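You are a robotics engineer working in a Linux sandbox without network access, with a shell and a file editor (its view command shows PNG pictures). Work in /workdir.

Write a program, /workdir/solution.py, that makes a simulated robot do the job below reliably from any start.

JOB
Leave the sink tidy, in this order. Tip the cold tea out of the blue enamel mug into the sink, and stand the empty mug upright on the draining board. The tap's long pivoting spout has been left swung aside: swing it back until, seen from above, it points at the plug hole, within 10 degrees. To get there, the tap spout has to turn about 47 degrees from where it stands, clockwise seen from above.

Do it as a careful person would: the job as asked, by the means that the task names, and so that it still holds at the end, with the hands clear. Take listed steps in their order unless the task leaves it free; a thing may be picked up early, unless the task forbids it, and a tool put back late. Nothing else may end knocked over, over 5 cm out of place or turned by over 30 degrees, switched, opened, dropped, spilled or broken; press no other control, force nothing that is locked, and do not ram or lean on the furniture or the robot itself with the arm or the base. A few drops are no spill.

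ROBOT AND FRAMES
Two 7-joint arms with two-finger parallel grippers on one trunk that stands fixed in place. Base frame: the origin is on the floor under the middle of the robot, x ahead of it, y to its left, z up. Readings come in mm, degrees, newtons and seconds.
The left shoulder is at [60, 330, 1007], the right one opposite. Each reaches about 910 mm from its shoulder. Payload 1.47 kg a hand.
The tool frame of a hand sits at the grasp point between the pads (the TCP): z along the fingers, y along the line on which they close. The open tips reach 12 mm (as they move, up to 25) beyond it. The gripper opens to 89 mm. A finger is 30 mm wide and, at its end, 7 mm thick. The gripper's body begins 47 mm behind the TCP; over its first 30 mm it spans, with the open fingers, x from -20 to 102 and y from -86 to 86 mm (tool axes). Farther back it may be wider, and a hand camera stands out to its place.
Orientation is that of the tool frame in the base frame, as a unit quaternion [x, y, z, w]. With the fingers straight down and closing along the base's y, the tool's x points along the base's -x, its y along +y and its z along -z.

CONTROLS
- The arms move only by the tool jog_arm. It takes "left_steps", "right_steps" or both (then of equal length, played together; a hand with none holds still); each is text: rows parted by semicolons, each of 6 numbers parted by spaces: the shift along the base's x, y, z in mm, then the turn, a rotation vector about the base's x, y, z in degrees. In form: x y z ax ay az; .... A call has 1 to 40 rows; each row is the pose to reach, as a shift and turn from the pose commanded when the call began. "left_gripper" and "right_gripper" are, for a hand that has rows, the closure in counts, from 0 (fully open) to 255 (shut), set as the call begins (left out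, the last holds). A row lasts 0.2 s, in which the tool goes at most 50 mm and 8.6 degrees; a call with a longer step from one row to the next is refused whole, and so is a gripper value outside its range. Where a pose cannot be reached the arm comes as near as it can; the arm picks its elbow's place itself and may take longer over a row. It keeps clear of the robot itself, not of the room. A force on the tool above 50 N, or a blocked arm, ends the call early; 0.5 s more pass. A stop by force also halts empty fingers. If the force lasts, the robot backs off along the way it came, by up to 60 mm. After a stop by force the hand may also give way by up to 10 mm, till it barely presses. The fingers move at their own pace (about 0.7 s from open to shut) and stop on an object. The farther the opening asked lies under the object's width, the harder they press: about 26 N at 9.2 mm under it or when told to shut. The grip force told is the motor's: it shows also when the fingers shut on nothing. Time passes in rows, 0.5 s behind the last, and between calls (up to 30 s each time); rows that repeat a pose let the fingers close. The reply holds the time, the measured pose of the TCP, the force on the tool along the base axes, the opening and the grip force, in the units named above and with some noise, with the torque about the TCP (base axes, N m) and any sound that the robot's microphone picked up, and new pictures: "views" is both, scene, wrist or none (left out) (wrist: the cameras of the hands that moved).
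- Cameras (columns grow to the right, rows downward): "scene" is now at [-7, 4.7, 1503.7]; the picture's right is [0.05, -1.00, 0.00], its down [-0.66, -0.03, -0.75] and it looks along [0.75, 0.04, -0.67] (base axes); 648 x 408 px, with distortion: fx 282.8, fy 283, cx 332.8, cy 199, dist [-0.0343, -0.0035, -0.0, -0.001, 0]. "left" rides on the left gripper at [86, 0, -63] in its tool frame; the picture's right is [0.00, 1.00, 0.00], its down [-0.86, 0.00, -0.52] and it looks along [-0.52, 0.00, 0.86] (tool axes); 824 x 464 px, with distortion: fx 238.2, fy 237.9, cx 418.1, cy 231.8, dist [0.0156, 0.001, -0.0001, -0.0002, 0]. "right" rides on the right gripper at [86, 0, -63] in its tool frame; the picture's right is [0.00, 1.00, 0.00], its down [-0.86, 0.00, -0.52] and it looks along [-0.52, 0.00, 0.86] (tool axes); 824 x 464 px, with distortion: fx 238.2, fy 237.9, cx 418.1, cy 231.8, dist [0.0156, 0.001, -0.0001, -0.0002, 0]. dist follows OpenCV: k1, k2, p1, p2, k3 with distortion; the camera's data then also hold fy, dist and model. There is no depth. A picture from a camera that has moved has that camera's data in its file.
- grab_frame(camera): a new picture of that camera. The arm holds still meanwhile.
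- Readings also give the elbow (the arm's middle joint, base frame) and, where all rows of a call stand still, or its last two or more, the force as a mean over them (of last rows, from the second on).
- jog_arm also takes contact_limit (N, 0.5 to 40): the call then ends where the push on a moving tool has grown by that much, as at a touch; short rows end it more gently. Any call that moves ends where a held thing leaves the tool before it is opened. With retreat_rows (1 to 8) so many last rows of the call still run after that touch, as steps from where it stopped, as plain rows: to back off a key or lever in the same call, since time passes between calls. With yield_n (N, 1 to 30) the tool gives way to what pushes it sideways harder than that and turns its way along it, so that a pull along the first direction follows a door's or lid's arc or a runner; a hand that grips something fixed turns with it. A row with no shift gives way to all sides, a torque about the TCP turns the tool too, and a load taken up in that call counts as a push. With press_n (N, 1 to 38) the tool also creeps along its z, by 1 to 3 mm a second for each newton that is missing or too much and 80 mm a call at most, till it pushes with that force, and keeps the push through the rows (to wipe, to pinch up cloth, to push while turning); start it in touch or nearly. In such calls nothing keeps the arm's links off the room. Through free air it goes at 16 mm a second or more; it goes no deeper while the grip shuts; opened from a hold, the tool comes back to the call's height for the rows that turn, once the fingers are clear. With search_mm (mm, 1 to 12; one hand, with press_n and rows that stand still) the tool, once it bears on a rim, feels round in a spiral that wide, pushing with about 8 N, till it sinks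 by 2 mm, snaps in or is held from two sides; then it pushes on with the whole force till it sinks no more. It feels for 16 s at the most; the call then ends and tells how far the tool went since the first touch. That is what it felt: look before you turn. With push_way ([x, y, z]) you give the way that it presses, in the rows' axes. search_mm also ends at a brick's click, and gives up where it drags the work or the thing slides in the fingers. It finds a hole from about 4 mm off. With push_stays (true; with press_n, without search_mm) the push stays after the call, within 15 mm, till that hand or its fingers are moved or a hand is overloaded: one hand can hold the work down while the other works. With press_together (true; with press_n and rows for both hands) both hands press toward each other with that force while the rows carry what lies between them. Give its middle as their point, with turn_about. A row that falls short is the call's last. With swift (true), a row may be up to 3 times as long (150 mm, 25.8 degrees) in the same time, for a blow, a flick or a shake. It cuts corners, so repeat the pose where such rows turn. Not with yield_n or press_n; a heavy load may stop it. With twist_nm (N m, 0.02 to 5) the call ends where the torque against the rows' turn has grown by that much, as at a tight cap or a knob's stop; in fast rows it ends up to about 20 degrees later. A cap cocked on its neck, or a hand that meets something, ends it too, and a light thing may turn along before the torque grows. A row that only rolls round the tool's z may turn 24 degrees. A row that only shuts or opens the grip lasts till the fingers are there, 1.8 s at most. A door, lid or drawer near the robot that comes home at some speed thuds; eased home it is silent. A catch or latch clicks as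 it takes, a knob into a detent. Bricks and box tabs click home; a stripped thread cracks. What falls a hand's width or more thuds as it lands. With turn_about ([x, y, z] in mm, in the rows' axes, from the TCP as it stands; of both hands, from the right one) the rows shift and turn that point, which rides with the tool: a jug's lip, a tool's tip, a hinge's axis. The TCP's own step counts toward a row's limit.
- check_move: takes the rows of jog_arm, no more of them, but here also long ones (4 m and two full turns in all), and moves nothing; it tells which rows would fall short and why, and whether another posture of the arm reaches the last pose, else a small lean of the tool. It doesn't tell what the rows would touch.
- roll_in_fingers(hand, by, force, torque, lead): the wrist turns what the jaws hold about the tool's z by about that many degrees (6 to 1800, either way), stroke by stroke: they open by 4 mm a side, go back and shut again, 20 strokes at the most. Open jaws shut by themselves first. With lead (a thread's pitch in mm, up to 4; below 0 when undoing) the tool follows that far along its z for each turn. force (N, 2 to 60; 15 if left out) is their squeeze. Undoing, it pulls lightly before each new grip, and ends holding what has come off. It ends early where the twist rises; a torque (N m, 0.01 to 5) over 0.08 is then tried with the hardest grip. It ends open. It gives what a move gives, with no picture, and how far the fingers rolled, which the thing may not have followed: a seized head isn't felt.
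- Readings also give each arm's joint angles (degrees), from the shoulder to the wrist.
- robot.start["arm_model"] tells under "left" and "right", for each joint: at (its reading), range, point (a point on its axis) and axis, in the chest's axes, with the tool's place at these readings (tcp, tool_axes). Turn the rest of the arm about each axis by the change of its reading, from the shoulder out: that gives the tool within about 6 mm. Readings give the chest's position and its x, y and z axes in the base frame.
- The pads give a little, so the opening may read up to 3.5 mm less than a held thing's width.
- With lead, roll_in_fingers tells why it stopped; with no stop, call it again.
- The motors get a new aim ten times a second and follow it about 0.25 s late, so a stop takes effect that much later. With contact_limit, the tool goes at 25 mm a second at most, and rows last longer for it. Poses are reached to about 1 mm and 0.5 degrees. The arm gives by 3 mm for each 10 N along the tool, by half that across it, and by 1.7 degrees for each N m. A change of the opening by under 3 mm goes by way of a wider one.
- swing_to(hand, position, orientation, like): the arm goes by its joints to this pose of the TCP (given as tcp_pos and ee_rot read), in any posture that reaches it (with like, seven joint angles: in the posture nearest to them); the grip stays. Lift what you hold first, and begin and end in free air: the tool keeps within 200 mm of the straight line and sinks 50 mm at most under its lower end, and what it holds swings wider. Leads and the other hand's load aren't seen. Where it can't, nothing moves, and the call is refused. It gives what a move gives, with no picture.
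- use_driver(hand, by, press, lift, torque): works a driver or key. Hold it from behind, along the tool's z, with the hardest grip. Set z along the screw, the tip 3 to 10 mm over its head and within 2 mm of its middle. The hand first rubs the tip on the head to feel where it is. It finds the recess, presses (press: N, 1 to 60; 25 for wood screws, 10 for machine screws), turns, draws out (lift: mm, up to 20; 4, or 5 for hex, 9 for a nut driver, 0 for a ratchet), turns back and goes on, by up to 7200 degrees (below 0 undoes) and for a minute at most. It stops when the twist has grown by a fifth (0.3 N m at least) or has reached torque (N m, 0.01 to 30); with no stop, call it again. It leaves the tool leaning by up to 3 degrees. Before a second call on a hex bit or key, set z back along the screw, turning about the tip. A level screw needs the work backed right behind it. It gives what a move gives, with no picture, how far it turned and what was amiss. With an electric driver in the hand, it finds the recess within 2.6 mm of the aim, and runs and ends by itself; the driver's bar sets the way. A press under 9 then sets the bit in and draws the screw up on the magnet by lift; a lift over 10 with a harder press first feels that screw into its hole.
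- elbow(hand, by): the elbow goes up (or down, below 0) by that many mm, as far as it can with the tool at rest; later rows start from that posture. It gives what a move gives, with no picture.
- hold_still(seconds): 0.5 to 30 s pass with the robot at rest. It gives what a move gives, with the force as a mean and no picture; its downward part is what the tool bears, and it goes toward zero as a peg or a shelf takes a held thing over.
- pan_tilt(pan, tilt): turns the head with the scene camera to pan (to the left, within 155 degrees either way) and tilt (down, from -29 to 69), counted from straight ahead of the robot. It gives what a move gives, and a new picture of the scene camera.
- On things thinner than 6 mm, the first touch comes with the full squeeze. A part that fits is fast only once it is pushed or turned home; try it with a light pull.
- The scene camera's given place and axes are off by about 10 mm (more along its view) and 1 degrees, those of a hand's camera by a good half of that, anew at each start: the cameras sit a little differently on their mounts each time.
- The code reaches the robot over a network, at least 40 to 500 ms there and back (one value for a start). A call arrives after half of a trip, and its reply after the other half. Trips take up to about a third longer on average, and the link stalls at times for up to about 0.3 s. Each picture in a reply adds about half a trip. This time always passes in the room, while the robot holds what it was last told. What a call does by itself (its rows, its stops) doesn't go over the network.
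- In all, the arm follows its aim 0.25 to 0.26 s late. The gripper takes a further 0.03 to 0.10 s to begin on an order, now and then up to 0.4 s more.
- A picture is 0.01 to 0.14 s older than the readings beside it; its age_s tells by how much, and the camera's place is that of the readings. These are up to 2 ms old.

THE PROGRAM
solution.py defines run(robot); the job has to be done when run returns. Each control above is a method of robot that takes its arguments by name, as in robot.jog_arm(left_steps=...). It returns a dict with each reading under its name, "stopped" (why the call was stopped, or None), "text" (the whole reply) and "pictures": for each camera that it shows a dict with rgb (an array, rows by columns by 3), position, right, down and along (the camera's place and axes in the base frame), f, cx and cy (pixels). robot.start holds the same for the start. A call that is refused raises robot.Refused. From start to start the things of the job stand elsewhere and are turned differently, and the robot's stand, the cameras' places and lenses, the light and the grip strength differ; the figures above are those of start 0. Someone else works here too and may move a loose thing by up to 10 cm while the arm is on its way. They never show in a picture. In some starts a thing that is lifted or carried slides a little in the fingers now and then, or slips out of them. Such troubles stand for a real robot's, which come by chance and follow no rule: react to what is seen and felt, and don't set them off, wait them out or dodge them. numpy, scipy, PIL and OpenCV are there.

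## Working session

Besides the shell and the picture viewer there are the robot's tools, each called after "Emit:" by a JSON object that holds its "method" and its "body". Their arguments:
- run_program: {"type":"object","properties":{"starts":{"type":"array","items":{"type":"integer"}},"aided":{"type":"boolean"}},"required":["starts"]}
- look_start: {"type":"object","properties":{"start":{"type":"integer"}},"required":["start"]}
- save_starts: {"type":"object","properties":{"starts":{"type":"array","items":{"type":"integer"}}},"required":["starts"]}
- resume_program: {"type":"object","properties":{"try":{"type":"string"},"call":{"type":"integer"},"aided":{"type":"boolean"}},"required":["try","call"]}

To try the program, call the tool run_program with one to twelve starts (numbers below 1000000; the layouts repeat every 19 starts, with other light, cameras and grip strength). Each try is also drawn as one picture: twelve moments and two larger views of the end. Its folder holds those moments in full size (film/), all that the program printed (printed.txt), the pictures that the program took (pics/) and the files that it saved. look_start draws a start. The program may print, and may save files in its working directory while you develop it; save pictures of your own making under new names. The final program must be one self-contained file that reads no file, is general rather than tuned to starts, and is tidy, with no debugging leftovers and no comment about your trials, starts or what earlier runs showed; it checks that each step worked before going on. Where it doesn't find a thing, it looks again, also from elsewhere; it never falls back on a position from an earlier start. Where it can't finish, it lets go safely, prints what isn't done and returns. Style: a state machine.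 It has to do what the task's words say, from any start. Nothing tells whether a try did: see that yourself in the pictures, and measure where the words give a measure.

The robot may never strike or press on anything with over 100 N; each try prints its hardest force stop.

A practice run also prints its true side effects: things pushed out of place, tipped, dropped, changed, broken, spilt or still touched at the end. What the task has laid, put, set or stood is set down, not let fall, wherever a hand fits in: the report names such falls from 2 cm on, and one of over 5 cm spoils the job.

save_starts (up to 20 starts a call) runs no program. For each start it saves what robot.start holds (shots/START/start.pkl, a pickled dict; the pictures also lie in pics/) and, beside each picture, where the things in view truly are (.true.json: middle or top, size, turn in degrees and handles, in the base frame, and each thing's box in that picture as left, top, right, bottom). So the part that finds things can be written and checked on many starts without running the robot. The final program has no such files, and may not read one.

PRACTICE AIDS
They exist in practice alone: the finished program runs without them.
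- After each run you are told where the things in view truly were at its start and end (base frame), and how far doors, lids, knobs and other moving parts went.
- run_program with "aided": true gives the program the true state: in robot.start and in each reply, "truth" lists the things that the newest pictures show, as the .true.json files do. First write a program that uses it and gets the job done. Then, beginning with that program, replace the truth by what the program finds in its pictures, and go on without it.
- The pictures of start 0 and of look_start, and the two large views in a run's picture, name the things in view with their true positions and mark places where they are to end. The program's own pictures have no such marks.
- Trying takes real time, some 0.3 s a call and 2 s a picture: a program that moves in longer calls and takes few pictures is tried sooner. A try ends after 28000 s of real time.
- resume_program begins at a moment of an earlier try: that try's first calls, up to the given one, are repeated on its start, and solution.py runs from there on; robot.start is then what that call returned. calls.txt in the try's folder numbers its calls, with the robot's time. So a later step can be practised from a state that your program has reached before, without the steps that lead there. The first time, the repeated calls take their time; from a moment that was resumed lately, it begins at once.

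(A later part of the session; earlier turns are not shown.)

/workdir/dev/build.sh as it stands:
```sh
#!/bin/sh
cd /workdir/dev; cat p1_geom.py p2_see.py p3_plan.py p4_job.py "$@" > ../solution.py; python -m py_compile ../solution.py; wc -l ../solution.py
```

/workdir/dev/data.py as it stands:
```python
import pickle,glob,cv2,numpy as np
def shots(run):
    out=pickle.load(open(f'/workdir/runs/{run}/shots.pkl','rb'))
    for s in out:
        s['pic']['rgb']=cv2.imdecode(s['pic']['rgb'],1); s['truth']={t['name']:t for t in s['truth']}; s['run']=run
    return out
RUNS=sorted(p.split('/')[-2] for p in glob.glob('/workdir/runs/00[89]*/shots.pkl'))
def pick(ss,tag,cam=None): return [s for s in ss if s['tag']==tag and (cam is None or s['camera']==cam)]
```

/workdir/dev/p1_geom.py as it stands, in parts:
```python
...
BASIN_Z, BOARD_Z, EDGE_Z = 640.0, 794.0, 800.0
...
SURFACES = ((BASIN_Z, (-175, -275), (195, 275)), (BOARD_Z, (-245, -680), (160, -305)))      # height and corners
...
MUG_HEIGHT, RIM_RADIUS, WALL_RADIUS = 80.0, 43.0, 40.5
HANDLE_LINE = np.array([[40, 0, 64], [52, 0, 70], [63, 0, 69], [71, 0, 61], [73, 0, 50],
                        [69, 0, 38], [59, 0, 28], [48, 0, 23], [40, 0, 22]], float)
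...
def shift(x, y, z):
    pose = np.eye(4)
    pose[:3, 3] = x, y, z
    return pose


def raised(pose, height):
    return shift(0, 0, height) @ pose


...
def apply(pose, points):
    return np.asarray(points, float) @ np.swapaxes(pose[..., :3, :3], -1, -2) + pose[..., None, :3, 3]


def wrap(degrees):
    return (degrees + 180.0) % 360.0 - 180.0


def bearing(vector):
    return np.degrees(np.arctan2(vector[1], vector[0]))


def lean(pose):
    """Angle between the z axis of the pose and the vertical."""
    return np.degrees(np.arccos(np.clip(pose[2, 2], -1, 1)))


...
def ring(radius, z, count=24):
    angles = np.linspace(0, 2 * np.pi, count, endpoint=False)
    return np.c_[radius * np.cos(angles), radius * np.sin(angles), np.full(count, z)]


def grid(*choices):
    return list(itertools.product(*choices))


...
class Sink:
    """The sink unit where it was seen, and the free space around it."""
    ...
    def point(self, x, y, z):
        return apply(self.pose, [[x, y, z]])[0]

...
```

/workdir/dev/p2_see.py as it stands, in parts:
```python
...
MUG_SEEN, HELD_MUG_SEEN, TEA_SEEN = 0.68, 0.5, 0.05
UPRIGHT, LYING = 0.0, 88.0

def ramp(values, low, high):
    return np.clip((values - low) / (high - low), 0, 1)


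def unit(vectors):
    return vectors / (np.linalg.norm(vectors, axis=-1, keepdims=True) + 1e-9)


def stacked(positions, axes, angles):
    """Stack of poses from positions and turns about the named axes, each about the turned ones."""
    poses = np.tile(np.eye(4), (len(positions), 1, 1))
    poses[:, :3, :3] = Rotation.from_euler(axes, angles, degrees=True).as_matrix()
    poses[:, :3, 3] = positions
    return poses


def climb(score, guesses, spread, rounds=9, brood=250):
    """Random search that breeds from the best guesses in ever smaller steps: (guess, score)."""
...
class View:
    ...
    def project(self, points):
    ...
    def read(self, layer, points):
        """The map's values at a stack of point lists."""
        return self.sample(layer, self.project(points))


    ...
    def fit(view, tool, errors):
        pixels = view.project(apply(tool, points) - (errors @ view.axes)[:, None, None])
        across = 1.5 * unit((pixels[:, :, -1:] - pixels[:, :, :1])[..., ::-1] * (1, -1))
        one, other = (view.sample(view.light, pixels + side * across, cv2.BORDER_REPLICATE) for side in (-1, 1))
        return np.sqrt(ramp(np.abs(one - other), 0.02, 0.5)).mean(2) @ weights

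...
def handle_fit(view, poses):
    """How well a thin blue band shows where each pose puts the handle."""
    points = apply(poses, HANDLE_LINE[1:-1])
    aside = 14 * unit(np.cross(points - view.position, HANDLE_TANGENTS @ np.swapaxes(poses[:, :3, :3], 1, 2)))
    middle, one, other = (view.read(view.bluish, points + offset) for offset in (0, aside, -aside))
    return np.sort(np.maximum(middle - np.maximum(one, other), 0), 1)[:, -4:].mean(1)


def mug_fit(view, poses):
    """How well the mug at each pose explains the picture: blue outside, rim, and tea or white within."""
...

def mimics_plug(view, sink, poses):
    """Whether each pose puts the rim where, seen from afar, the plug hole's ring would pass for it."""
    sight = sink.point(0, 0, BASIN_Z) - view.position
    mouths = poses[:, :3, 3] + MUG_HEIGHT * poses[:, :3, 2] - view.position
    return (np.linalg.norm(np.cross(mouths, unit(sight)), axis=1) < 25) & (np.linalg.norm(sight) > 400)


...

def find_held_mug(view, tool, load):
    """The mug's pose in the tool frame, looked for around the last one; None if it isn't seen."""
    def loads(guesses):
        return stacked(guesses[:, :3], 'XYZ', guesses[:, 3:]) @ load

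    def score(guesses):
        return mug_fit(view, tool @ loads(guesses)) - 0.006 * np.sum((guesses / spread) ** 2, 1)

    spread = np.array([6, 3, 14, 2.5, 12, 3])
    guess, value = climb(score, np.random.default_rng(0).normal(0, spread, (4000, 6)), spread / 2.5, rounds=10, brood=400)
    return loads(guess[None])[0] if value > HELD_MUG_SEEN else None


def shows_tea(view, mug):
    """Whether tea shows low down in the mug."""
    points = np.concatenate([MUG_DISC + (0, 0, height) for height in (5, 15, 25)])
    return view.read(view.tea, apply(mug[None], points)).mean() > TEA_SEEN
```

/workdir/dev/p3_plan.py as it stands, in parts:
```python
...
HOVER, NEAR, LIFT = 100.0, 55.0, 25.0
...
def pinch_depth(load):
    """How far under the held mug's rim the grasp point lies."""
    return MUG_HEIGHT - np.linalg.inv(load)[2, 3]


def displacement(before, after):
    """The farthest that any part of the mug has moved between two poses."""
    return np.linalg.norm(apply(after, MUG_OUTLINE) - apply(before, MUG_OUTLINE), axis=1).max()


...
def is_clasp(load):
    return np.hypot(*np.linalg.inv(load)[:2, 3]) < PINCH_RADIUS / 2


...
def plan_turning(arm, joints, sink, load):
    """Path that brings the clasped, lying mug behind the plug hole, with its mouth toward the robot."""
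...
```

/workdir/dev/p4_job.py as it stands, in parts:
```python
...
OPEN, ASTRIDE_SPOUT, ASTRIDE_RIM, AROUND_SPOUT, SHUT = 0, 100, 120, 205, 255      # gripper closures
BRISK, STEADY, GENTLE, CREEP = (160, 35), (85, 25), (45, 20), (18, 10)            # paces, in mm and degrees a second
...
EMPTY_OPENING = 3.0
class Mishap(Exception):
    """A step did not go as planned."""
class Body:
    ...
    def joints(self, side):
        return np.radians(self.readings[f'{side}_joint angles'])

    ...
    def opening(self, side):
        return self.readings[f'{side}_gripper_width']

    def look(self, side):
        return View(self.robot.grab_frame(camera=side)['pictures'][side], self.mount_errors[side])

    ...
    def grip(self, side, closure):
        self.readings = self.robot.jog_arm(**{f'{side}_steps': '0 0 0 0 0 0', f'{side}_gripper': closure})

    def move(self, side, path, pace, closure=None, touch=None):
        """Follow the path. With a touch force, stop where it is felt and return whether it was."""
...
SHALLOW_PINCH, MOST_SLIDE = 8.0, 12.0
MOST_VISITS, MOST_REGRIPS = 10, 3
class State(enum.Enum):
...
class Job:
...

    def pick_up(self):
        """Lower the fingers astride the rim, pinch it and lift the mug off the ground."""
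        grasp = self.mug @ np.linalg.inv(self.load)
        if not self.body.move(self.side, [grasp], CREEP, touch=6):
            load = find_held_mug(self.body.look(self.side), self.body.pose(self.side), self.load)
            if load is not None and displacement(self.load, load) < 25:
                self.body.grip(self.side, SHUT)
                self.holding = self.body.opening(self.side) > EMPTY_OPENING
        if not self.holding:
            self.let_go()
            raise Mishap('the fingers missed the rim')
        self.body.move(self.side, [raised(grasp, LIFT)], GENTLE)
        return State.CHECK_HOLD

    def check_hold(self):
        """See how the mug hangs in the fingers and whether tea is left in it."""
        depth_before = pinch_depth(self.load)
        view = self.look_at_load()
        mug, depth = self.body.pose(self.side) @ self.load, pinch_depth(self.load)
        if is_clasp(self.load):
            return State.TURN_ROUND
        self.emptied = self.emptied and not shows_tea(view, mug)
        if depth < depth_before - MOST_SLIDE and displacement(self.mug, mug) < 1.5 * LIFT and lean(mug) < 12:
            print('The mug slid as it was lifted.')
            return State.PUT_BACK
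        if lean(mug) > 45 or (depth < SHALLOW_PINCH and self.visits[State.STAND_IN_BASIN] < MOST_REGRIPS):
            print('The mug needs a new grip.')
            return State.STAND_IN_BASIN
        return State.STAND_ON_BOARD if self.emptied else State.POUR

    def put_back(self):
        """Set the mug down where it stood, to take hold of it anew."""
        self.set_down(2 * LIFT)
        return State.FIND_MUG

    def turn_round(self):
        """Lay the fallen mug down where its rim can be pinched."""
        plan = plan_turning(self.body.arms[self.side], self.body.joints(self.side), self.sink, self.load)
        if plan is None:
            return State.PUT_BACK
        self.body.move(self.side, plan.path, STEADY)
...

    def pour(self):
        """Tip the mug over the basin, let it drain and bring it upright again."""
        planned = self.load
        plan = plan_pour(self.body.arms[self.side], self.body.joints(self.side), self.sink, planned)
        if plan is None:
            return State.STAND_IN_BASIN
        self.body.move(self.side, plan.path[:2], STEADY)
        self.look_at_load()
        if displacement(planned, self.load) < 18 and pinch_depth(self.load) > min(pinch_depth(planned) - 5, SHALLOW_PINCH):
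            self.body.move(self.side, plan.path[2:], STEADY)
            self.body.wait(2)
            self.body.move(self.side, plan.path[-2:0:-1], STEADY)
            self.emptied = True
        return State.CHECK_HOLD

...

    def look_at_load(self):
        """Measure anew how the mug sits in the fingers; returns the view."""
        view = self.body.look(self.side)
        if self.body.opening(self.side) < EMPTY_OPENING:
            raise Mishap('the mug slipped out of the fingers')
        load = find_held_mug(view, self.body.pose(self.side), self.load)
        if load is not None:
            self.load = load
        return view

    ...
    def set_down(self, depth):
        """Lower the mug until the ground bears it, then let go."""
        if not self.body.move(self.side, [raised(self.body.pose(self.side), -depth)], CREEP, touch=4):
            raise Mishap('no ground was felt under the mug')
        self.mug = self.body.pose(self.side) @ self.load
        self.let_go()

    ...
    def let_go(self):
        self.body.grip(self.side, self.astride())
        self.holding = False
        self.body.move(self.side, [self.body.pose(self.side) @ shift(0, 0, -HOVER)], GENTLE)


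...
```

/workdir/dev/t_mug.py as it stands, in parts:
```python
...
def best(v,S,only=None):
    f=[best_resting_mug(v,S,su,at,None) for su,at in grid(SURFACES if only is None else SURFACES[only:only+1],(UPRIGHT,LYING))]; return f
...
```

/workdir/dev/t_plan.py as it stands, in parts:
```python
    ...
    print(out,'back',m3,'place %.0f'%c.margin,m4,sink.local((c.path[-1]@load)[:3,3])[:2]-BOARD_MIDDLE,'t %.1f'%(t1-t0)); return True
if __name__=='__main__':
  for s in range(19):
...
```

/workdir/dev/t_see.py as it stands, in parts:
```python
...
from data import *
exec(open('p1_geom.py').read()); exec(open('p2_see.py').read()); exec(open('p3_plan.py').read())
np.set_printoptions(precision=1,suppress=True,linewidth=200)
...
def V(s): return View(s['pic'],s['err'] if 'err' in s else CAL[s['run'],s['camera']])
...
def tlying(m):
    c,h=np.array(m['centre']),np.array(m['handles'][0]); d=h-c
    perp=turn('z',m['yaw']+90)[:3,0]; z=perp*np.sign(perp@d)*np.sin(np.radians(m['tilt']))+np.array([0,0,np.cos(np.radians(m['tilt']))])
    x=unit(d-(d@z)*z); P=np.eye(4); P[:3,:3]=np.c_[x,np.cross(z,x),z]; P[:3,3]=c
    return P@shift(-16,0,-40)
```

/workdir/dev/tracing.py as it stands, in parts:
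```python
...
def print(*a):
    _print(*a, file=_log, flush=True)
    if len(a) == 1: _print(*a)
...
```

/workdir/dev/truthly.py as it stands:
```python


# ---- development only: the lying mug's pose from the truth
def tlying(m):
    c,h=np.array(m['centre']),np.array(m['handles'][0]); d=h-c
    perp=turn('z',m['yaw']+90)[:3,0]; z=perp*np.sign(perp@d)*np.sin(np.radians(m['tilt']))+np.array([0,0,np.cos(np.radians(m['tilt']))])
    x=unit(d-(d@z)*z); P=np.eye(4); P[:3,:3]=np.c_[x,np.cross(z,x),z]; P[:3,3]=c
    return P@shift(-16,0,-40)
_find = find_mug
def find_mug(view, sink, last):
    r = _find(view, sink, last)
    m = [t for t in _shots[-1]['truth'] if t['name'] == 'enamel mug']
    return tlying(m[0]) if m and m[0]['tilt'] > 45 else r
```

Emit:
{"method": "resume_program", "body": {"try": "014_start0", "call": 38, "aided": true}}

```text
start 0: the program ran to its end; ended at 339 s after 113 calls; force stops 0; side effects: mug tipped; mug was dropped, not set down; picture: runs/016_start0/film.png
truly, at the start (base frame, mm): enamel mug middle [737.0, 24.0, 680.0], turned -168.0 degrees; steel sink middle [647.0, 25.0, 762.0], turned -90.0 degrees; draining board top [575.0, -305.0, 794.0], turned -90.0 degrees; tap spout middle [745.0, 42.0, 961.0], turned to 40.0 degrees (shut 0.0, open 40.0)
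truly, at the end (base frame, mm): enamel mug middle [539.0, 423.0, 675.0], turned -173.0 degrees; steel sink middle [647.0, 25.0, 762.0], turned -90.0 degrees; draining board top [575.0, -305.0, 794.0], turned -90.0 degrees; tap spout middle [745.0, 42.0, 961.0], turned to 40.0 degrees (shut 0.0, open 40.0)
truly, parts that move: tap spout turns from 0 (shut) to 40 (open) degrees: 40 at the start, 40 to 40 on the way, 40 at the end; tap lever turns from 0 (shut) to 80 (open) degrees: -0 at the start, -0 to -0 on the way, -0 at the end; stickered sink door turns from 0 (shut) to 88 (open) degrees: 0 at the start, 0 to 0 on the way, 0 at the end
PICK_UP: the fingers missed the rim
PICK_UP: the fingers missed the rim
PICK_UP: the fingers missed the rim
PICK_UP: the fingers missed the rim
PICK_UP: the fingers missed the rim
PICK_UP: the fingers missed the rim
Not done: standing it on the draining board; swinging the spout over the plug hole.
```

Emit:
{"method": "resume_program", "body": {"try": "014_start3", "call": 38, "aided": true}}

```text
start 3: the program ran to its end; ended at 366 s after 113 calls; force stops 0; side effects: mug tipped; mug was dropped, not set down; picture: runs/017_start3/film.png
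truly, at the start (base frame, mm): enamel mug middle [553.0, 11.0, 680.0], turned 69.0 degrees; steel sink middle [597.0, 25.0, 762.0], turned -90.0 degrees; draining board top [525.0, -305.0, 794.0], turned -90.0 degrees; tap spout middle [695.0, 42.0, 961.0], turned to 40.0 degrees (shut 0.0, open 40.0)
truly, at the end (base frame, mm): enamel mug middle [724.0, 262.0, 675.0], turned -76.0 degrees; steel sink middle [597.0, 25.0, 762.0], turned -90.0 degrees; draining board top [525.0, -305.0, 794.0], turned -90.0 degrees; tap spout middle [695.0, 42.0, 961.0], turned to 40.0 degrees (shut 0.0, open 40.0)
truly, parts that move: tap spout turns from 0 (shut) to 40 (open) degrees: 40 at the start, 40 to 40 on the way, 40 at the end; tap lever turns from 0 (shut) to 80 (open) degrees: -0 at the start, -0 to -0 on the way, -0 at the end; sink drawer slides from 0 (shut) to 330 (open) mm: 0 at the start, 0 to 0 on the way, 0 at the end; centre sink door turns from 0 (shut) to 100 (open) degrees: 0 at the start, 0 to 0 on the way, 0 at the end
PICK_UP: the fingers missed the rim
PICK_UP: the fingers missed the rim
PICK_UP: the fingers missed the rim
PICK_UP: the fingers missed the rim
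PICK_UP: the fingers missed the rim
PICK_UP: the fingers missed the rim
Not done: standing it on the draining board; swinging the spout over the plug hole.
```

```bash
cd /workdir/runs; head -22 016_start0/trace.txt | cut -c1-170; head -22 017_start3/trace.txt | cut -c1-170; cd ../dev; cat > t_ly2.py <<'EOF'
from t_see import *
rows=[]
for r in sys.argv[1:]:
    ss=shots(r); k=[i for i,s in enumerate(ss) if s['tag']=='reach'][0]; ims=[]
    for s in (ss[k],ss[k+1],ss[k+2],ss[k+3]):
        v=V(s); P=tlying(s['truth']['enamel mug']); img=v.picture['rgb'].copy()
        for pts,c,col in ((ring(43,80,48),True,(255,255,0)),(ring(38,0,48),True,(0,255,0)),(HANDLE_LINE,False,(255,0,255))):
            for p in v.project(apply(P,pts))[::3 if c else 1]: cv2.circle(img,tuple(np.int32(p)),1,col,-1)
        ims.append(img[60:464,240:600])
    rows.append(np.hstack(ims))
cv2.imwrite('/tmp/ly.png',np.vstack(rows)[...,::-1])
EOF
sed -i "s/^if __name__=='__main__':/if False:/" t_see.py; OMP_NUM_THREADS=1 python t_ly2.py 016_start0 017_start3
```

```text
  83.8 == SURVEY
       truth [539.0, 423.0, 675.0] -173.0 88
       truth [539.0, 423.0, 675.0] -173.0 88
       find_mount_error #1 [ 0.7  0.4 -9. ] [0.8] cpu 0.3
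       truth [539.0, 423.0, 675.0] -173.0 88
       truth [539.0, 423.0, 675.0] -173.0 88
       find_mount_error #3 [-3.9  0.6 -6.9] [0.85] cpu 0.3
       find_sink #3 [613.4 183.1] -0.7 [1.47] cpu 0.2
       truth [539.0, 423.0, 675.0] -173.0 88
       find_sink #4 [621.7 194.8] 0.4 [1.12] cpu 0.1
       find_spout #4 191.7 off 44.9  cpu 0.0
  96.3 == FIND_MUG
       truth [539.0, 423.0, 675.0] -173.0 88
       find_mug #5 [555.6 429.8 698.7] local [-25.2 238.5 681.6] handle 88 lean 88 axis -171 [0.42, 0.61, 0.1, 0.25] cpu 1.7
  99.7 == REACH
       plan_grasp #5 left margin 21 slant 100 facing -83  cpu 0.9
       truth [539.0, 423.0, 675.0] -173.0 88
       find_mug #6 [553.9 418.  694.3] local [-28.2 239.1 681.6] handle -82 lean 88 axis -174 [0.16, 0.54, -0.2, 0.01] cpu 1.5
       truth [539.0, 423.0, 675.0] -173.0 88
       find_mug #7 None [0.37, 0.51, -0.23, 0.0] cpu 1.7
       truth [539.0, 423.0, 675.0] -173.0 88
       find_mug #8 None [0.47, 0.45, -0.23, -0.0] cpu 1.7
  87.4 == SURVEY
       truth [724.0, 262.0, 675.0] -76.0 88
       truth [724.0, 262.0, 675.0] -76.0 88
       find_mount_error #1 [ 6.  -0.3 -9.5] [0.83] cpu 0.3
       truth [724.0, 262.0, 675.0] -76.0 88
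       truth [724.0, 262.0, 675.0] -76.0 88
       find_mount_error #3 [ 3.5  0.6 -2.7] [0.85] cpu 0.3
       find_sink #3 [568.2 200.5] 0.3 [1.65] cpu 0.2
       truth [724.0, 262.0, 675.0] -76.0 88
       find_sink #4 [567.4 199.5] 0.3 [1.02] cpu 0.1
       find_spout #4 193.4 off 46.7  cpu 0.0
 100.5 == FIND_MUG
       truth [724.0, 262.0, 675.0] -76.0 88
       find_mug #5 [729.  266.3 694.3] local [120.9  69.3 681.6] handle -80 lean 88 axis 12 [0.34, 0.75, 0.14, 0.21] cpu 1.9
 104.0 == REACH
       plan_grasp #5 left margin 21 slant 120 facing 14  cpu 1.0
       truth [724.0, 262.0, 675.0] -76.0 88
       find_mug #6 [729.9 281.4 696.8] local [162.7  40.9 681.6] handle 8 lean 88 axis 101 [0.23, 0.67, -0.11, 0.06] cpu 1.9
       truth [724.0, 262.0, 675.0] -76.0 88
       find_mug #7 None [0.34, 0.61, -0.23, 0.0] cpu 2.0
       truth [724.0, 262.0, 675.0] -76.0 88
       find_mug #8 [709.8 279.  673.8] local [164.7  42.5 681.6] handle -168 lean 88 axis 103 [0.51, 0.52, -0.23, 0.0] cpu 1.7
```

View /tmp/ly.png

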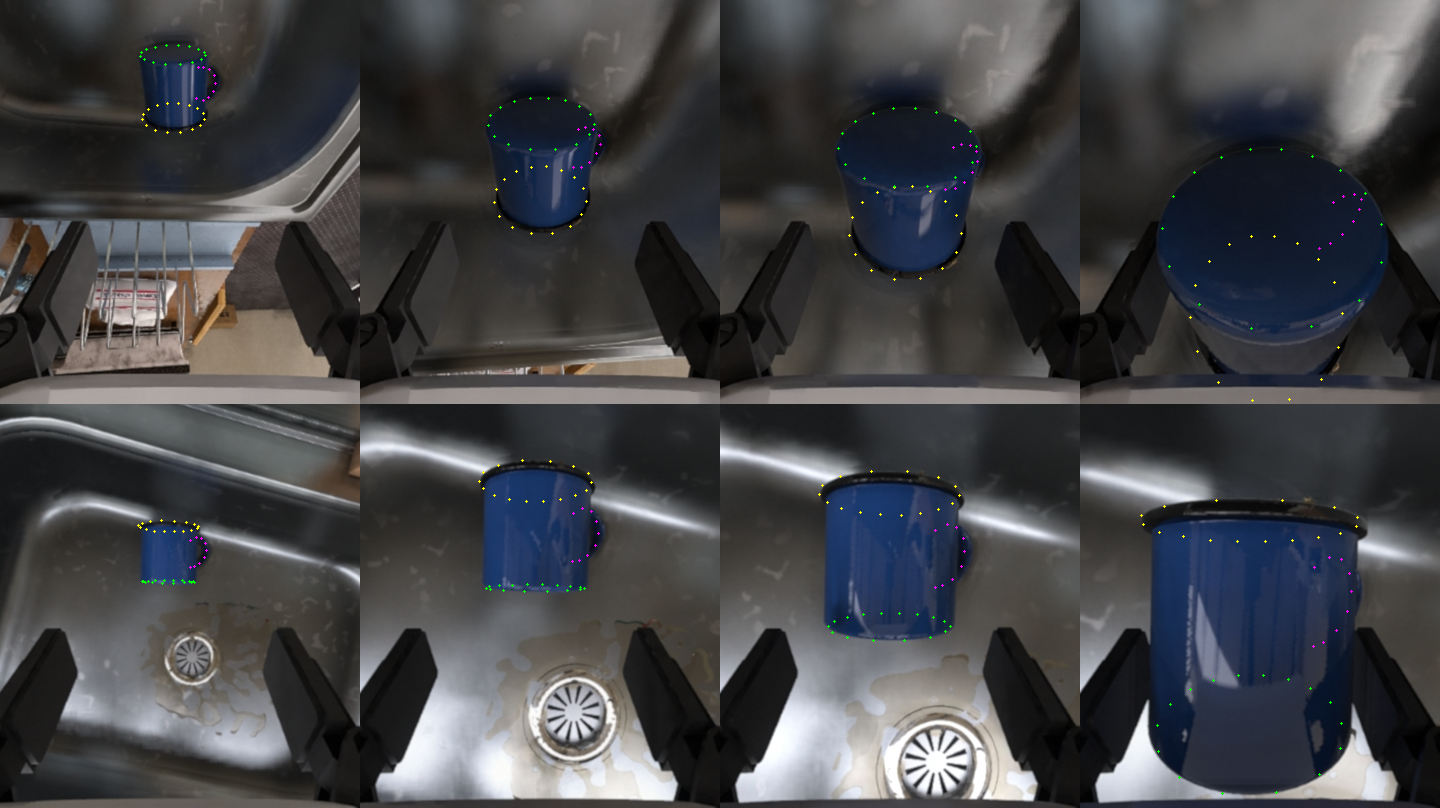

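```bash
cd /workdir/dev; grep -A4 'PICK_UP' ../runs/016_start0/trace.txt | head -5 | cut -c1-150;  grep -A4 'PICK_UP' ../runs/017_start3/trace.txt | head -5| cut -c1-150
python - <<'EOF'
s=open('p2_see.py').read()
a=s.index('def mimics_plug('); b=s.index('def find_held_mug(')
s=s[:a]+'''def side_fit(view, poses):
    """How well each pose explains the mug's side: the blue ends at both flanks and at the rim's dark bead."""
    eye = (view.position - poses[:, :3, 3])[:, None] @ poses[:, :3, :3]
    faced = poses @ stacked(np.zeros((len(poses), 3)), 'z', bearing(eye.T).T)
    inner, outer = (view.read(view.bluish, apply(faced, grid([8], (-radius, radius), (15, 30, 45, 60)))) for radius in (35, 45))
    wall, bead, beyond = (view.read(view.light, apply(faced, np.roll(ring(radius, z), 4, 0)[:9]))
                          for radius, z in ((WALL_RADIUS, 70), (RIM_RADIUS - 1, 78), (RIM_RADIUS, 87)))
    return ramp(inner - outer, 0, 0.5).mean(1) + ramp(np.minimum(wall, beyond) - bead, 0, 0.35).mean(1)


def mimics_plug(view, sink, poses):
    """Whether each pose puts the rim where, seen from afar, the plug hole's ring would pass for it."""
    sight = sink.point(0, 0, BASIN_Z) - view.position
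    mouths = poses[:, :3, 3] + MUG_HEIGHT * poses[:, :3, 2] - view.position
    return (np.linalg.norm(np.cross(mouths, unit(sight)), axis=1) < 25) & (np.linalg.norm(sight) > 400)


def resting(sink, level, attitude, guesses):
    """Poses of the mug at rest on the level, from the place of its middle and the bearing of its axis."""
    middles = np.c_[guesses[:, :2], np.full(len(guesses), level + (RIM_RADIUS if attitude == LYING else MUG_HEIGHT / 2))]
    angles = np.c_[guesses[:, 2], np.full(len(guesses), attitude)]
    return sink.pose @ stacked(middles, 'ZY', angles) @ shift(0, 0, -MUG_HEIGHT / 2)


def rolled(pose, angles):
    return pose @ stacked(np.zeros((len(angles), 3)), 'z', np.c_[angles])


def best_upright_mug(view, sink, surface, last):
    """The best fitting mug that stands on this surface, as (score, pose).

    A handle that is hidden is taken to point as it did in the last pose.
    """
    def score(guesses):
        poses = resting(sink, level, UPRIGHT, guesses)
        return mug_fit(view, poses) - 0.25 * mimics_plug(view, sink, poses)

    level, corner, far_corner = surface
    guess, value = climb(score, grid(*map(np.arange, corner, far_corner, (5, 5)), [0]), (3, 3, 12))
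    poses = rolled(resting(sink, level, UPRIGHT, guess[None]), np.arange(0, 360, 5))
    handle = handle_fit(view, poses)
    likeness = 0 if last is None else poses[:, :3, 0] @ last[:3, 0]
    return value + 0.2 * ramp(handle.max(), 0.05, 0.25), poses[np.argmax(handle + 0.05 * likeness)]


def best_lying_mug(view, sink, surface, last):
    """The best fitting mug that lies on this surface, propped on its handle, as (score, pose)."""
    def rough(guesses):
        return mug_fit(view, resting(sink, level, LYING, guesses))

    def fine(guesses):
        return rough(guesses) + 0.3 * side_fit(view, resting(sink, level, LYING, guesses))

    level, corner, far_corner = surface
    (x, y, _), _ = climb(rough, grid(*map(np.arange, corner, far_corner, (14, 14)), range(0, 360, 45)), (8, 8, 15), rounds=4)
    near = np.arange(-20, 21, 4)
    guess, value = climb(fine, grid(x + near, y + near, range(0, 360, 12)), (3, 3, 6))
    poses = rolled(resting(sink, level, LYING, guess[None]), [-PROPPED, PROPPED])
    likeness = 0 if last is None else poses[:, :3, 0] @ last[:3, 0]
    return value, poses[np.argmax(handle_fit(view, poses) + 0.05 * likeness)]


def find_mug(view, sink, last):
    """Pose of the mug at rest in the basin or beside it; None if it isn't seen."""
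    fits = [best(view, sink, surface, last) for surface, best in grid(SURFACES, (best_upright_mug, best_lying_mug))]
    value, pose = max(fits, key=lambda fit: fit[0])
    return pose if value > MUG_SEEN else None


'''+s[b:]
s=s.replace("UPRIGHT, LYING = 0.0, 88.0","UPRIGHT, LYING, PROPPED = 0.0, 88.0, 59.0")
open('p2_see.py','w').write(s)
EOF
cat > t_ly3.py <<'EOF'
from t_see import *
for r in sys.argv[1:]:
    ss=shots(r); seen=set()
    for i,s in enumerate(ss):
        m=s['truth'].get('enamel mug')
        if not m or m['tilt']<45 or s['sink'] is None or s['tag'] not in('find_mug','reach'): continue
        key=(s['camera'],*np.round(s['tool'][:3,3]/12),*m['centre'])
        if key in seen: continue
        seen.add(key); v=V(s); S=Sink(s['sink']); P=tlying(m)
        t=time.time(); val,Q=best_lying_mug(v,S,SURFACES[0],None); t=time.time()-t; up=best_upright_mug(v,S,SURFACES[0],None)[0]
        d=apply(Q,[[0,0,40]])[0]-apply(P,[[0,0,40]])[0]; ax=P[:3,2]
        hs=handle_fit(v,rolled(P,[0,-2*59*np.sign(P[2,1])]))
        print(r,i,s['tag'],s['camera'],'dist %.0f val %.2f (fit %.2f side %.2f) up %.2f | along %.1f across %.1f axis %.0f handle %.0f'%(np.linalg.norm(v.position-m['centre']),val,mug_fit(v,Q[None])[0],side_fit(v,Q[None])[0],up,d@ax,np.cross(ax,d)[2],wrap(bearing(Q[:3,2])-bearing(ax)),np.degrees(np.arccos(Q[:3,0]@P[:3,0]))),np.round(hs*100),'t %.1f'%t)
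EOF
OMP_NUM_THREADS=1 python t_ly3.py 016_start0 017_start3 011_start5
```

```text
 119.9 == PICK_UP
       touch False [554.9 416.7 687.1] left [-1.   0.8  0.8] [0.0, 0.2, 0.3]
       truth [539.0, 423.0, 675.0] -173.0 88
       find_held_mug #9 None [0.34] cpu 0.3
PICK_UP: the fingers missed the rim
 127.2 == PICK_UP
       touch False [700.4 271.1 686.5] left [-0.1 -0.5  0.3] [-0.3, 0.9, -0.2]
       truth [724.0, 262.0, 675.0] -76.0 88
       find_held_mug #9 None [0.4] cpu 0.3
PICK_UP: the fingers missed the rim
016_start0 5 find_mug left dist 545 val 1.02 (fit 0.46 side 1.79) up 0.42 | along -3.8 across -2.1 axis 6 handle 5 [2. 0.] t 0.5
016_start0 6 reach left dist 331 val 1.05 (fit 0.40 side 1.95) up 0.36 | along -4.7 across 2.6 axis -3 handle 2 [2. 0.] t 0.4
016_start0 7 reach left dist 208 val 0.95 (fit 0.23 side 1.98) up 0.57 | along -5.2 across 1.6 axis 2 handle 118 [ 0. 10.] t 0.4
016_start0 8 reach left dist 168 val 0.69 (fit 0.38 side 0.85) up 0.67 | along 45.3 across 6.4 axis 10 handle 9 [13.  2.] t 0.5
016_start0 12 reach left dist 208 val 0.79 (fit 0.47 side 0.96) up 0.60 | along 27.0 across 4.3 axis 9 handle 8 [ 0. 13.] t 0.4
016_start0 15 find_mug left dist 543 val 1.04 (fit 0.45 side 1.84) up 0.41 | along -3.9 across -2.1 axis 4 handle 4 [3. 0.] t 0.5
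016_start0 21 reach left dist 331 val 1.03 (fit 0.39 side 1.96) up 0.35 | along -5.3 across 2.5 axis -3 handle 2 [0. 0.] t 0.5
016_start0 30 find_mug left dist 544 val 1.04 (fit 0.43 side 1.85) up 0.41 | along -4.4 across -2.6 axis 4 handle 4 [6. 0.] t 0.6
016_start0 33 reach left dist 168 val 0.84 (fit 0.30 side 1.86) up 0.62 | along -3.4 across 1.7 axis 1 handle 1 [12.  0.] t 0.6
017_start3 5 find_mug left dist 560 val 1.16 (fit 0.68 side 1.53) up 0.34 | along -0.7 across 0.7 axis -1 handle 1 [0. 0.] t 0.5
017_start3 6 reach left dist 359 val 1.21 (fit 0.64 side 1.91) up 0.23 | along -0.6 across 2.5 axis -1 handle 1 [23.  0.] t 0.6
017_start3 7 reach left dist 200 val 1.08 (fit 0.50 side 1.80) up 0.34 | along 0.1 across 0.4 axis -7 handle 6 [7. 0.] t 0.6
017_start3 8 reach left dist 163 val 1.05 (fit 0.50 side 1.82) up 0.71 | along 0.9 across -0.1 axis -3 handle 3 [9. 0.] t 0.6
017_start3 10 find_mug left dist 561 val 1.14 (fit 0.68 side 1.52) up 0.30 | along -0.7 across 1.4 axis 2 handle 2 [1. 0.] t 0.5
017_start3 16 reach left dist 358 val 1.22 (fit 0.64 side 1.96) up 0.23 | along -1.1 across 1.6 axis -2 handle 2 [26.  0.] t 0.4
017_start3 20 find_mug left dist 561 val 1.16 (fit 0.70 side 1.55) up 0.31 | along -1.3 across 1.3 axis -1 handle 118 [2. 1.] t 0.4
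011_start5 13 find_mug left dist 645 val 0.79 (fit 0.36 side 1.40) up 0.34 | along 9.5 across -1.8 axis 11 handle 130 [2. 0.] t 0.4
011_start5 14 find_mug right dist 886 val 1.20 (fit 0.68 side 1.63) up 0.56 | along -10.8 across 2.5 axis 13 handle 112 [27.  0.] t 0.4
011_start5 15 find_mug left dist 643 val 0.81 (fit 0.36 side 1.46) up 0.36 | along 9.2 across -2.2 axis 9 handle 111 [2. 0.] t 0.5
```

```bash
cd /workdir/dev; python - <<'EOF'
s=open('p4_job.py').read()
a=s.index('    def pick_up(self):'); b=s.index('    def pour(self):')
s=s[:a]+'''    def pick_up(self):
        """Lower the fingers astride the mug, shut them and lift it off the ground."""
        grasp = self.mug @ np.linalg.inv(self.load)
        blocked = self.body.move(self.side, [grasp], CREEP, touch=6)
        if not blocked and (is_clasp(self.load) or self.sees_rim_in_fingers()):
            self.body.grip(self.side, SHUT)
            self.holding = self.body.opening(self.side) > EMPTY_OPENING
        if not self.holding:
            self.let_go()
            raise Mishap('the fingers missed the mug')
        self.body.move(self.side, [raised(grasp, LIFT)], GENTLE)
        return State.CHECK_HOLD

    def check_hold(self):
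        """See how the mug hangs in the fingers and whether tea is left in it."""
        if is_clasp(self.load):
            return State.TURN_ROUND
        depth_before = pinch_depth(self.load)
        view = self.look_at_load()
        mug, depth = self.body.pose(self.side) @ self.load, pinch_depth(self.load)
        self.emptied = self.emptied and not shows_tea(view, mug)
        if depth < depth_before - MOST_SLIDE and displacement(self.mug, mug) < 1.5 * LIFT and lean(mug) < 12:
            print('The mug slid as it was lifted.')
            return State.PUT_BACK
        if lean(mug) > 45 or (depth < SHALLOW_PINCH and self.visits[State.STAND_IN_BASIN] < MOST_REGRIPS):
            print('The mug needs a new grip.')
            return State.STAND_IN_BASIN
        return State.STAND_ON_BOARD if self.emptied else State.POUR

    def put_back(self):
        """Set the mug down where it was, to take hold of it anew."""
        self.set_down(2 * LIFT)
        return State.FIND_MUG

    def turn_round(self):
        """Lay the fallen mug down where its rim can be pinched."""
        plan = plan_turning(self.body.arms[self.side], self.body.joints(self.side), self.sink, self.load)
        if plan is None:
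            return State.PUT_BACK
        self.body.move(self.side, plan.path, STEADY)
        self.feel_load()
        self.set_down(2 * LIFT)
        return State.FIND_MUG

'''+s[b:]
s=s.replace('''    def look_at_load(self):
        """Measure anew how the mug sits in the fingers; returns the view."""
        view = self.body.look(self.side)
        if self.body.opening(self.side) < EMPTY_OPENING:
            raise Mishap('the mug slipped out of the fingers')
''','''    def sees_rim_in_fingers(self):
        load = find_held_mug(self.body.look(self.side), self.body.pose(self.side), self.load)
        return load is not None and displacement(self.load, load) < 25

    def feel_load(self):
        if self.body.opening(self.side) < EMPTY_OPENING:
            raise Mishap('the mug slipped out of the fingers')

    def look_at_load(self):
        """Measure anew how the mug sits in the fingers; returns the view."""
        self.feel_load()
        view = self.body.look(self.side)
''')
open('p4_job.py','w').write(s)
EOF
./build.sh tracing.py resume.py truthly.py
```

```text
1230 ../solution.py
```

Emit:
{"method": "resume_program", "body": {"try": "014_start0", "call": 38, "aided": true}}

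```text
start 0: the program ran to its end; ended at 268 s after 78 calls; force stops 0; side effects: none; picture: runs/018_start0/film.png
truly, at the start (base frame, mm): enamel mug middle [737.0, 24.0, 680.0], turned -168.0 degrees; steel sink middle [647.0, 25.0, 762.0], turned -90.0 degrees; draining board top [575.0, -305.0, 794.0], turned -90.0 degrees; tap spout middle [745.0, 42.0, 961.0], turned to 40.0 degrees (shut 0.0, open 40.0)
truly, at the end (base frame, mm): enamel mug middle [583.0, -318.0, 834.0], turned -51.0 degrees; steel sink middle [647.0, 25.0, 762.0], turned -90.0 degrees; draining board top [575.0, -305.0, 794.0], turned -90.0 degrees; tap spout middle [745.0, 42.0, 961.0], turned to 40.0 degrees (shut 0.0, open 40.0); tap lever middle [828.0, -11.0, 928.0], turned to -0.0 degrees (shut 0.0, open 80.0)
truly, parts that move: tap spout turns from 0 (shut) to 40 (open) degrees: 40 at the start, 40 to 40 on the way, 40 at the end; tap lever turns from 0 (shut) to 80 (open) degrees: -0 at the start, -0 to -0 on the way, -0 at the end; stickered sink door turns from 0 (shut) to 88 (open) degrees: 0 at the start, 0 to 0 on the way, 0 at the end; sink drawer slides from 0 (shut) to 330 (open) mm: 0 at the start, 0 to 0 on the way, 0 at the end; centre sink door turns from 0 (shut) to 100 (open) degrees: 0 at the start, 0 to 0 on the way, 0 at the end; hand gel pump slides from 0 (shut) to 12 (open) mm: -0 at the start, -0 to -0 on the way, -0 at the end; foam soap pump slides from 0 (shut) to 14 (open) mm: -0 at the start, -0 to -0 on the way, -0 at the end
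The mug needs a new grip.
```

Emit:
{"method": "resume_program", "body": {"try": "014_start3", "call": 38, "aided": true}}

```text
start 3: the program ran to its end; ended at 278 s after 79 calls; force stops 0; side effects: none; picture: runs/019_start3/film.png
truly, at the start (base frame, mm): enamel mug middle [553.0, 11.0, 680.0], turned 69.0 degrees; steel sink middle [597.0, 25.0, 762.0], turned -90.0 degrees; draining board top [525.0, -305.0, 794.0], turned -90.0 degrees; tap spout middle [695.0, 42.0, 961.0], turned to 40.0 degrees (shut 0.0, open 40.0)
truly, at the end (base frame, mm): enamel mug middle [484.0, -313.0, 834.0], turned -135.0 degrees; steel sink middle [597.0, 25.0, 762.0], turned -90.0 degrees; draining board top [525.0, -305.0, 794.0], turned -90.0 degrees; tap spout middle [695.0, 42.0, 961.0], turned to 40.0 degrees (shut 0.0, open 40.0); tap lever middle [778.0, -11.0, 928.0], turned to -0.0 degrees (shut 0.0, open 80.0)
truly, parts that move: tap spout turns from 0 (shut) to 40 (open) degrees: 40 at the start, 40 to 40 on the way, 40 at the end; tap lever turns from 0 (shut) to 80 (open) degrees: -0 at the start, -0 to -0 on the way, -0 at the end; sink drawer slides from 0 (shut) to 330 (open) mm: 0 at the start, 0 to 0 on the way, 0 at the end; hand gel pump slides from 0 (shut) to 12 (open) mm: -0 at the start, -0 to -0 on the way, -0 at the end; foam soap pump slides from 0 (shut) to 14 (open) mm: -0 at the start, -0 to -0 on the way, -0 at the end
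TURN_ROUND: stopped in row 11 (left hand): the arm was blocked; the commanded pose is now the measured one
The mug needs a new grip.
```

```bash
cd /workdir/runs; sed -n '/REACH/,$p' 019_start3/trace.txt | grep -v 'truth \[724' | cut -c1-150 | head -48; grep -n 'TURN_ROUND\|held\|touch' 018_start0/trace.txt | cut -c1-150
```

```text
 104.0 == REACH
       plan_grasp #5 left margin 21 slant 120 facing 14  cpu 1.0
       find_mug #6 [722.1 262.  674.8] local [113.3  69.2 681.6] handle -79 lean 88 axis 10 [0.25, 0.66, 1.13, -0.1, 0.07, 0.07] cpu 1.2
       find_mug #7 [722.2 260.7 674.8] local [113.   65.5 681.6] handle -75 lean 88 axis 13 [0.34, 0.56, 1.04, -0.23, 0.01, 0.01] cpu 1.4
       find_mug #8 [722.1 261.5 674.8] local [113.4  69.5 681.6] handle -80 lean 88 axis 9 [0.5, 0.5, 0.98, -0.23, 0.0, 0.0] cpu 1.2
 123.5 == PICK_UP
       touch False [700.1 270.7 687.5] left [ 0.2 -0.1 -0.7] [-0.2, 0.1, -0.4]
 131.4 == CHECK_HOLD
 131.4 == TURN_ROUND
       touch True [648.7 156.6 687.9] left [ -0.3   0.2 -26.2] [-0.1, 0.5, 0.1]
TURN_ROUND: stopped in row 11 (left hand): the arm was blocked; the commanded pose is now the measured one
 145.4 == RECOVER
 155.6 == FIND_MUG
       truth [626.0, 145.0, 674.0] 151.0 88
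       find_mug #9 [610.1 138.1 674.8] local [ 82.9 -73.6 681.6] handle -127 lean 88 axis 144 [0.27, 0.6, 0.99, 0.06, 0.21, 0.29] cpu 1.5
 158.0 == REACH
       plan_grasp #9 left margin 28 slant 40 facing -117  cpu 1.2
       truth [626.0, 145.0, 674.0] 151.0 88
       find_mug #10 [624.6 145.5 674.8] local [ 88.8 -25.2 681.6] handle 152 lean 88 axis -119 [0.49, 0.89, 1.33, -0.1, -0.0, -0.0] cpu 1.2
       truth [626.0, 145.0, 674.0] 151.0 88
       find_mug #11 [622.5 140.2 674.8] local [ 86.6 -30.5 681.6] handle 152 lean 88 axis -119 [0.47, 0.92, 1.07, -0.16, 0.12, 0.26] cpu 1.1
       truth [626.0, 145.0, 674.0] 151.0 88
       find_mug #12 [626.4 139.9 674.8] local [ 93.4 -34.5 681.6] handle 146 lean 88 axis -126 [0.0, 0.82, 1.03, -0.18, -0.02, 0.0] cpu 1.1
 178.4 == PICK_UP
       touch False [648.3 104.8 707.5] left [ 0.4 -0.   0.8] [0.6, 0.2, 0.0]
       truth [626.0, 145.0, 674.0] 151.0 88
       find_held_mug #13 [625.5 144.8 670. ] lean 87 depth 13 slant 40 moved 5 w 47.3 [0.83] cpu 0.2
 186.9 == CHECK_HOLD
       truth [631.0, 145.0, 692.0] 147.0 88
       find_held_mug #14 [627.6 146.5 690.5] lean 89 depth 12 slant 42 moved 7 w 11.0 [0.9] cpu 0.3
       shows_tea #14 False 0.00  cpu 0.0
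The mug needs a new grip.
 186.9 == STAND_IN_BASIN
       truth [560.0, 70.0, 750.0] -128.0 7
       find_held_mug #15 [556.9  69.  749.1] lean 2 depth 12 slant 43 moved 5 w 11.0 [0.9] cpu 0.3
       touch True [580.4 112.8 712.2] left [  0.6   0.3 -28.5] [0.4, 0.2, -1.3]
 205.1 == FIND_MUG
       truth [563.0, 66.0, 680.0] -117.0 0
       find_mug #16 [564.3  67.5 680. ] local [   3.3 -116.7  640. ] handle -116 lean 0 axis 0 [0.66, 0.39, 0.47, 0.06, 0.2, 0.27] cpu 1.8
 216.5 == REACH
       plan_grasp #16 left margin 36 slant 20 facing -26  cpu 1.9
       truth [563.0, 66.0, 680.0] -117.0 0
       find_mug #17 [563.7  66.4 680. ] local [   3.6 -118.3  640. ] handle -120 lean 0 axis 0 [0.73, 0.16, 0.21, -0.01, 0.11, 0.15] cpu 1.8
       truth [563.0, 66.0, 680.0] -117.0 0
       find_mug #18 [563.9  65.5 680. ] local [   2.9 -118.7  640. ] handle -116 lean 0 axis 0 [0.94, 0.31, 0.47, -0.19, 0.0, 0.0] cpu 1.7
       truth [563.0, 66.0, 680.0] -117.0 0
       find_mug #19 [563.1  65.9 680. ] local [   3.1 -118.8  640. ] handle -120 lean 0 axis 0 [0.9, 0.48, 0.63, -0.2, 0.0, 0.0] cpu 1.5
 238.9 == PICK_UP
24:       touch False [554.2 418.  686.9] left [-0.3 -0.5  1. ] [-0.2, -0.5, -0.3]
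26: 127.5 == TURN_ROUND
27:       touch True [716.9 201.3 687.9] left [ -1.    0.4 -25. ] [1.6, -0.4, -0.2]
40:       touch False [722.3 160.8 708.1] left [-0.3  0.5  0.2] [0.3, 0.7, -0.2]
42:       find_held_mug #13 [726.1 190.5 673.2] lean 92 depth 13 slant 46 moved 9 w 47.4 [0.83] cpu 0.3
45:       find_held_mug #14 [728.6 194.7 691.9] lean 87 depth 7 slant 39 moved 11 w 12.8 [0.92] cpu 0.2
50:       find_held_mug #15 [647.3  69.1 762.9] lean 28 depth 9 slant 11 moved 38 w 9.2 [0.9] cpu 0.3
51:       touch True [637.3 111.2 710. ] left [  0.8   0.  -23.8] [-1.0, 0.0, -1.2]
64:       touch False [597.6 103.6 699.6] left [-0.2  1.1  0.4] [0.2, -1.0, 0.0]
66:       find_held_mug #20 [639.9  73.1 677.5] lean 2 depth 17 slant 22 moved 4 w 46.3 [0.72] cpu 0.3
69:       find_held_mug #21 [643.   76.3 700.5] lean 3 depth 15 slant 18 moved 9 w 8.8 [0.83] cpu 0.3
73:       find_held_mug #22 [ 588.5 -319.6  878.4] lean 3 depth 17 slant 14 moved 8 w 8.4 [0.8] cpu 0.3
74:       touch True [ 573.  -271.7  856.4] left [ -0.7   0.1 -24.2] [0.2, -0.7, -0.3]
```

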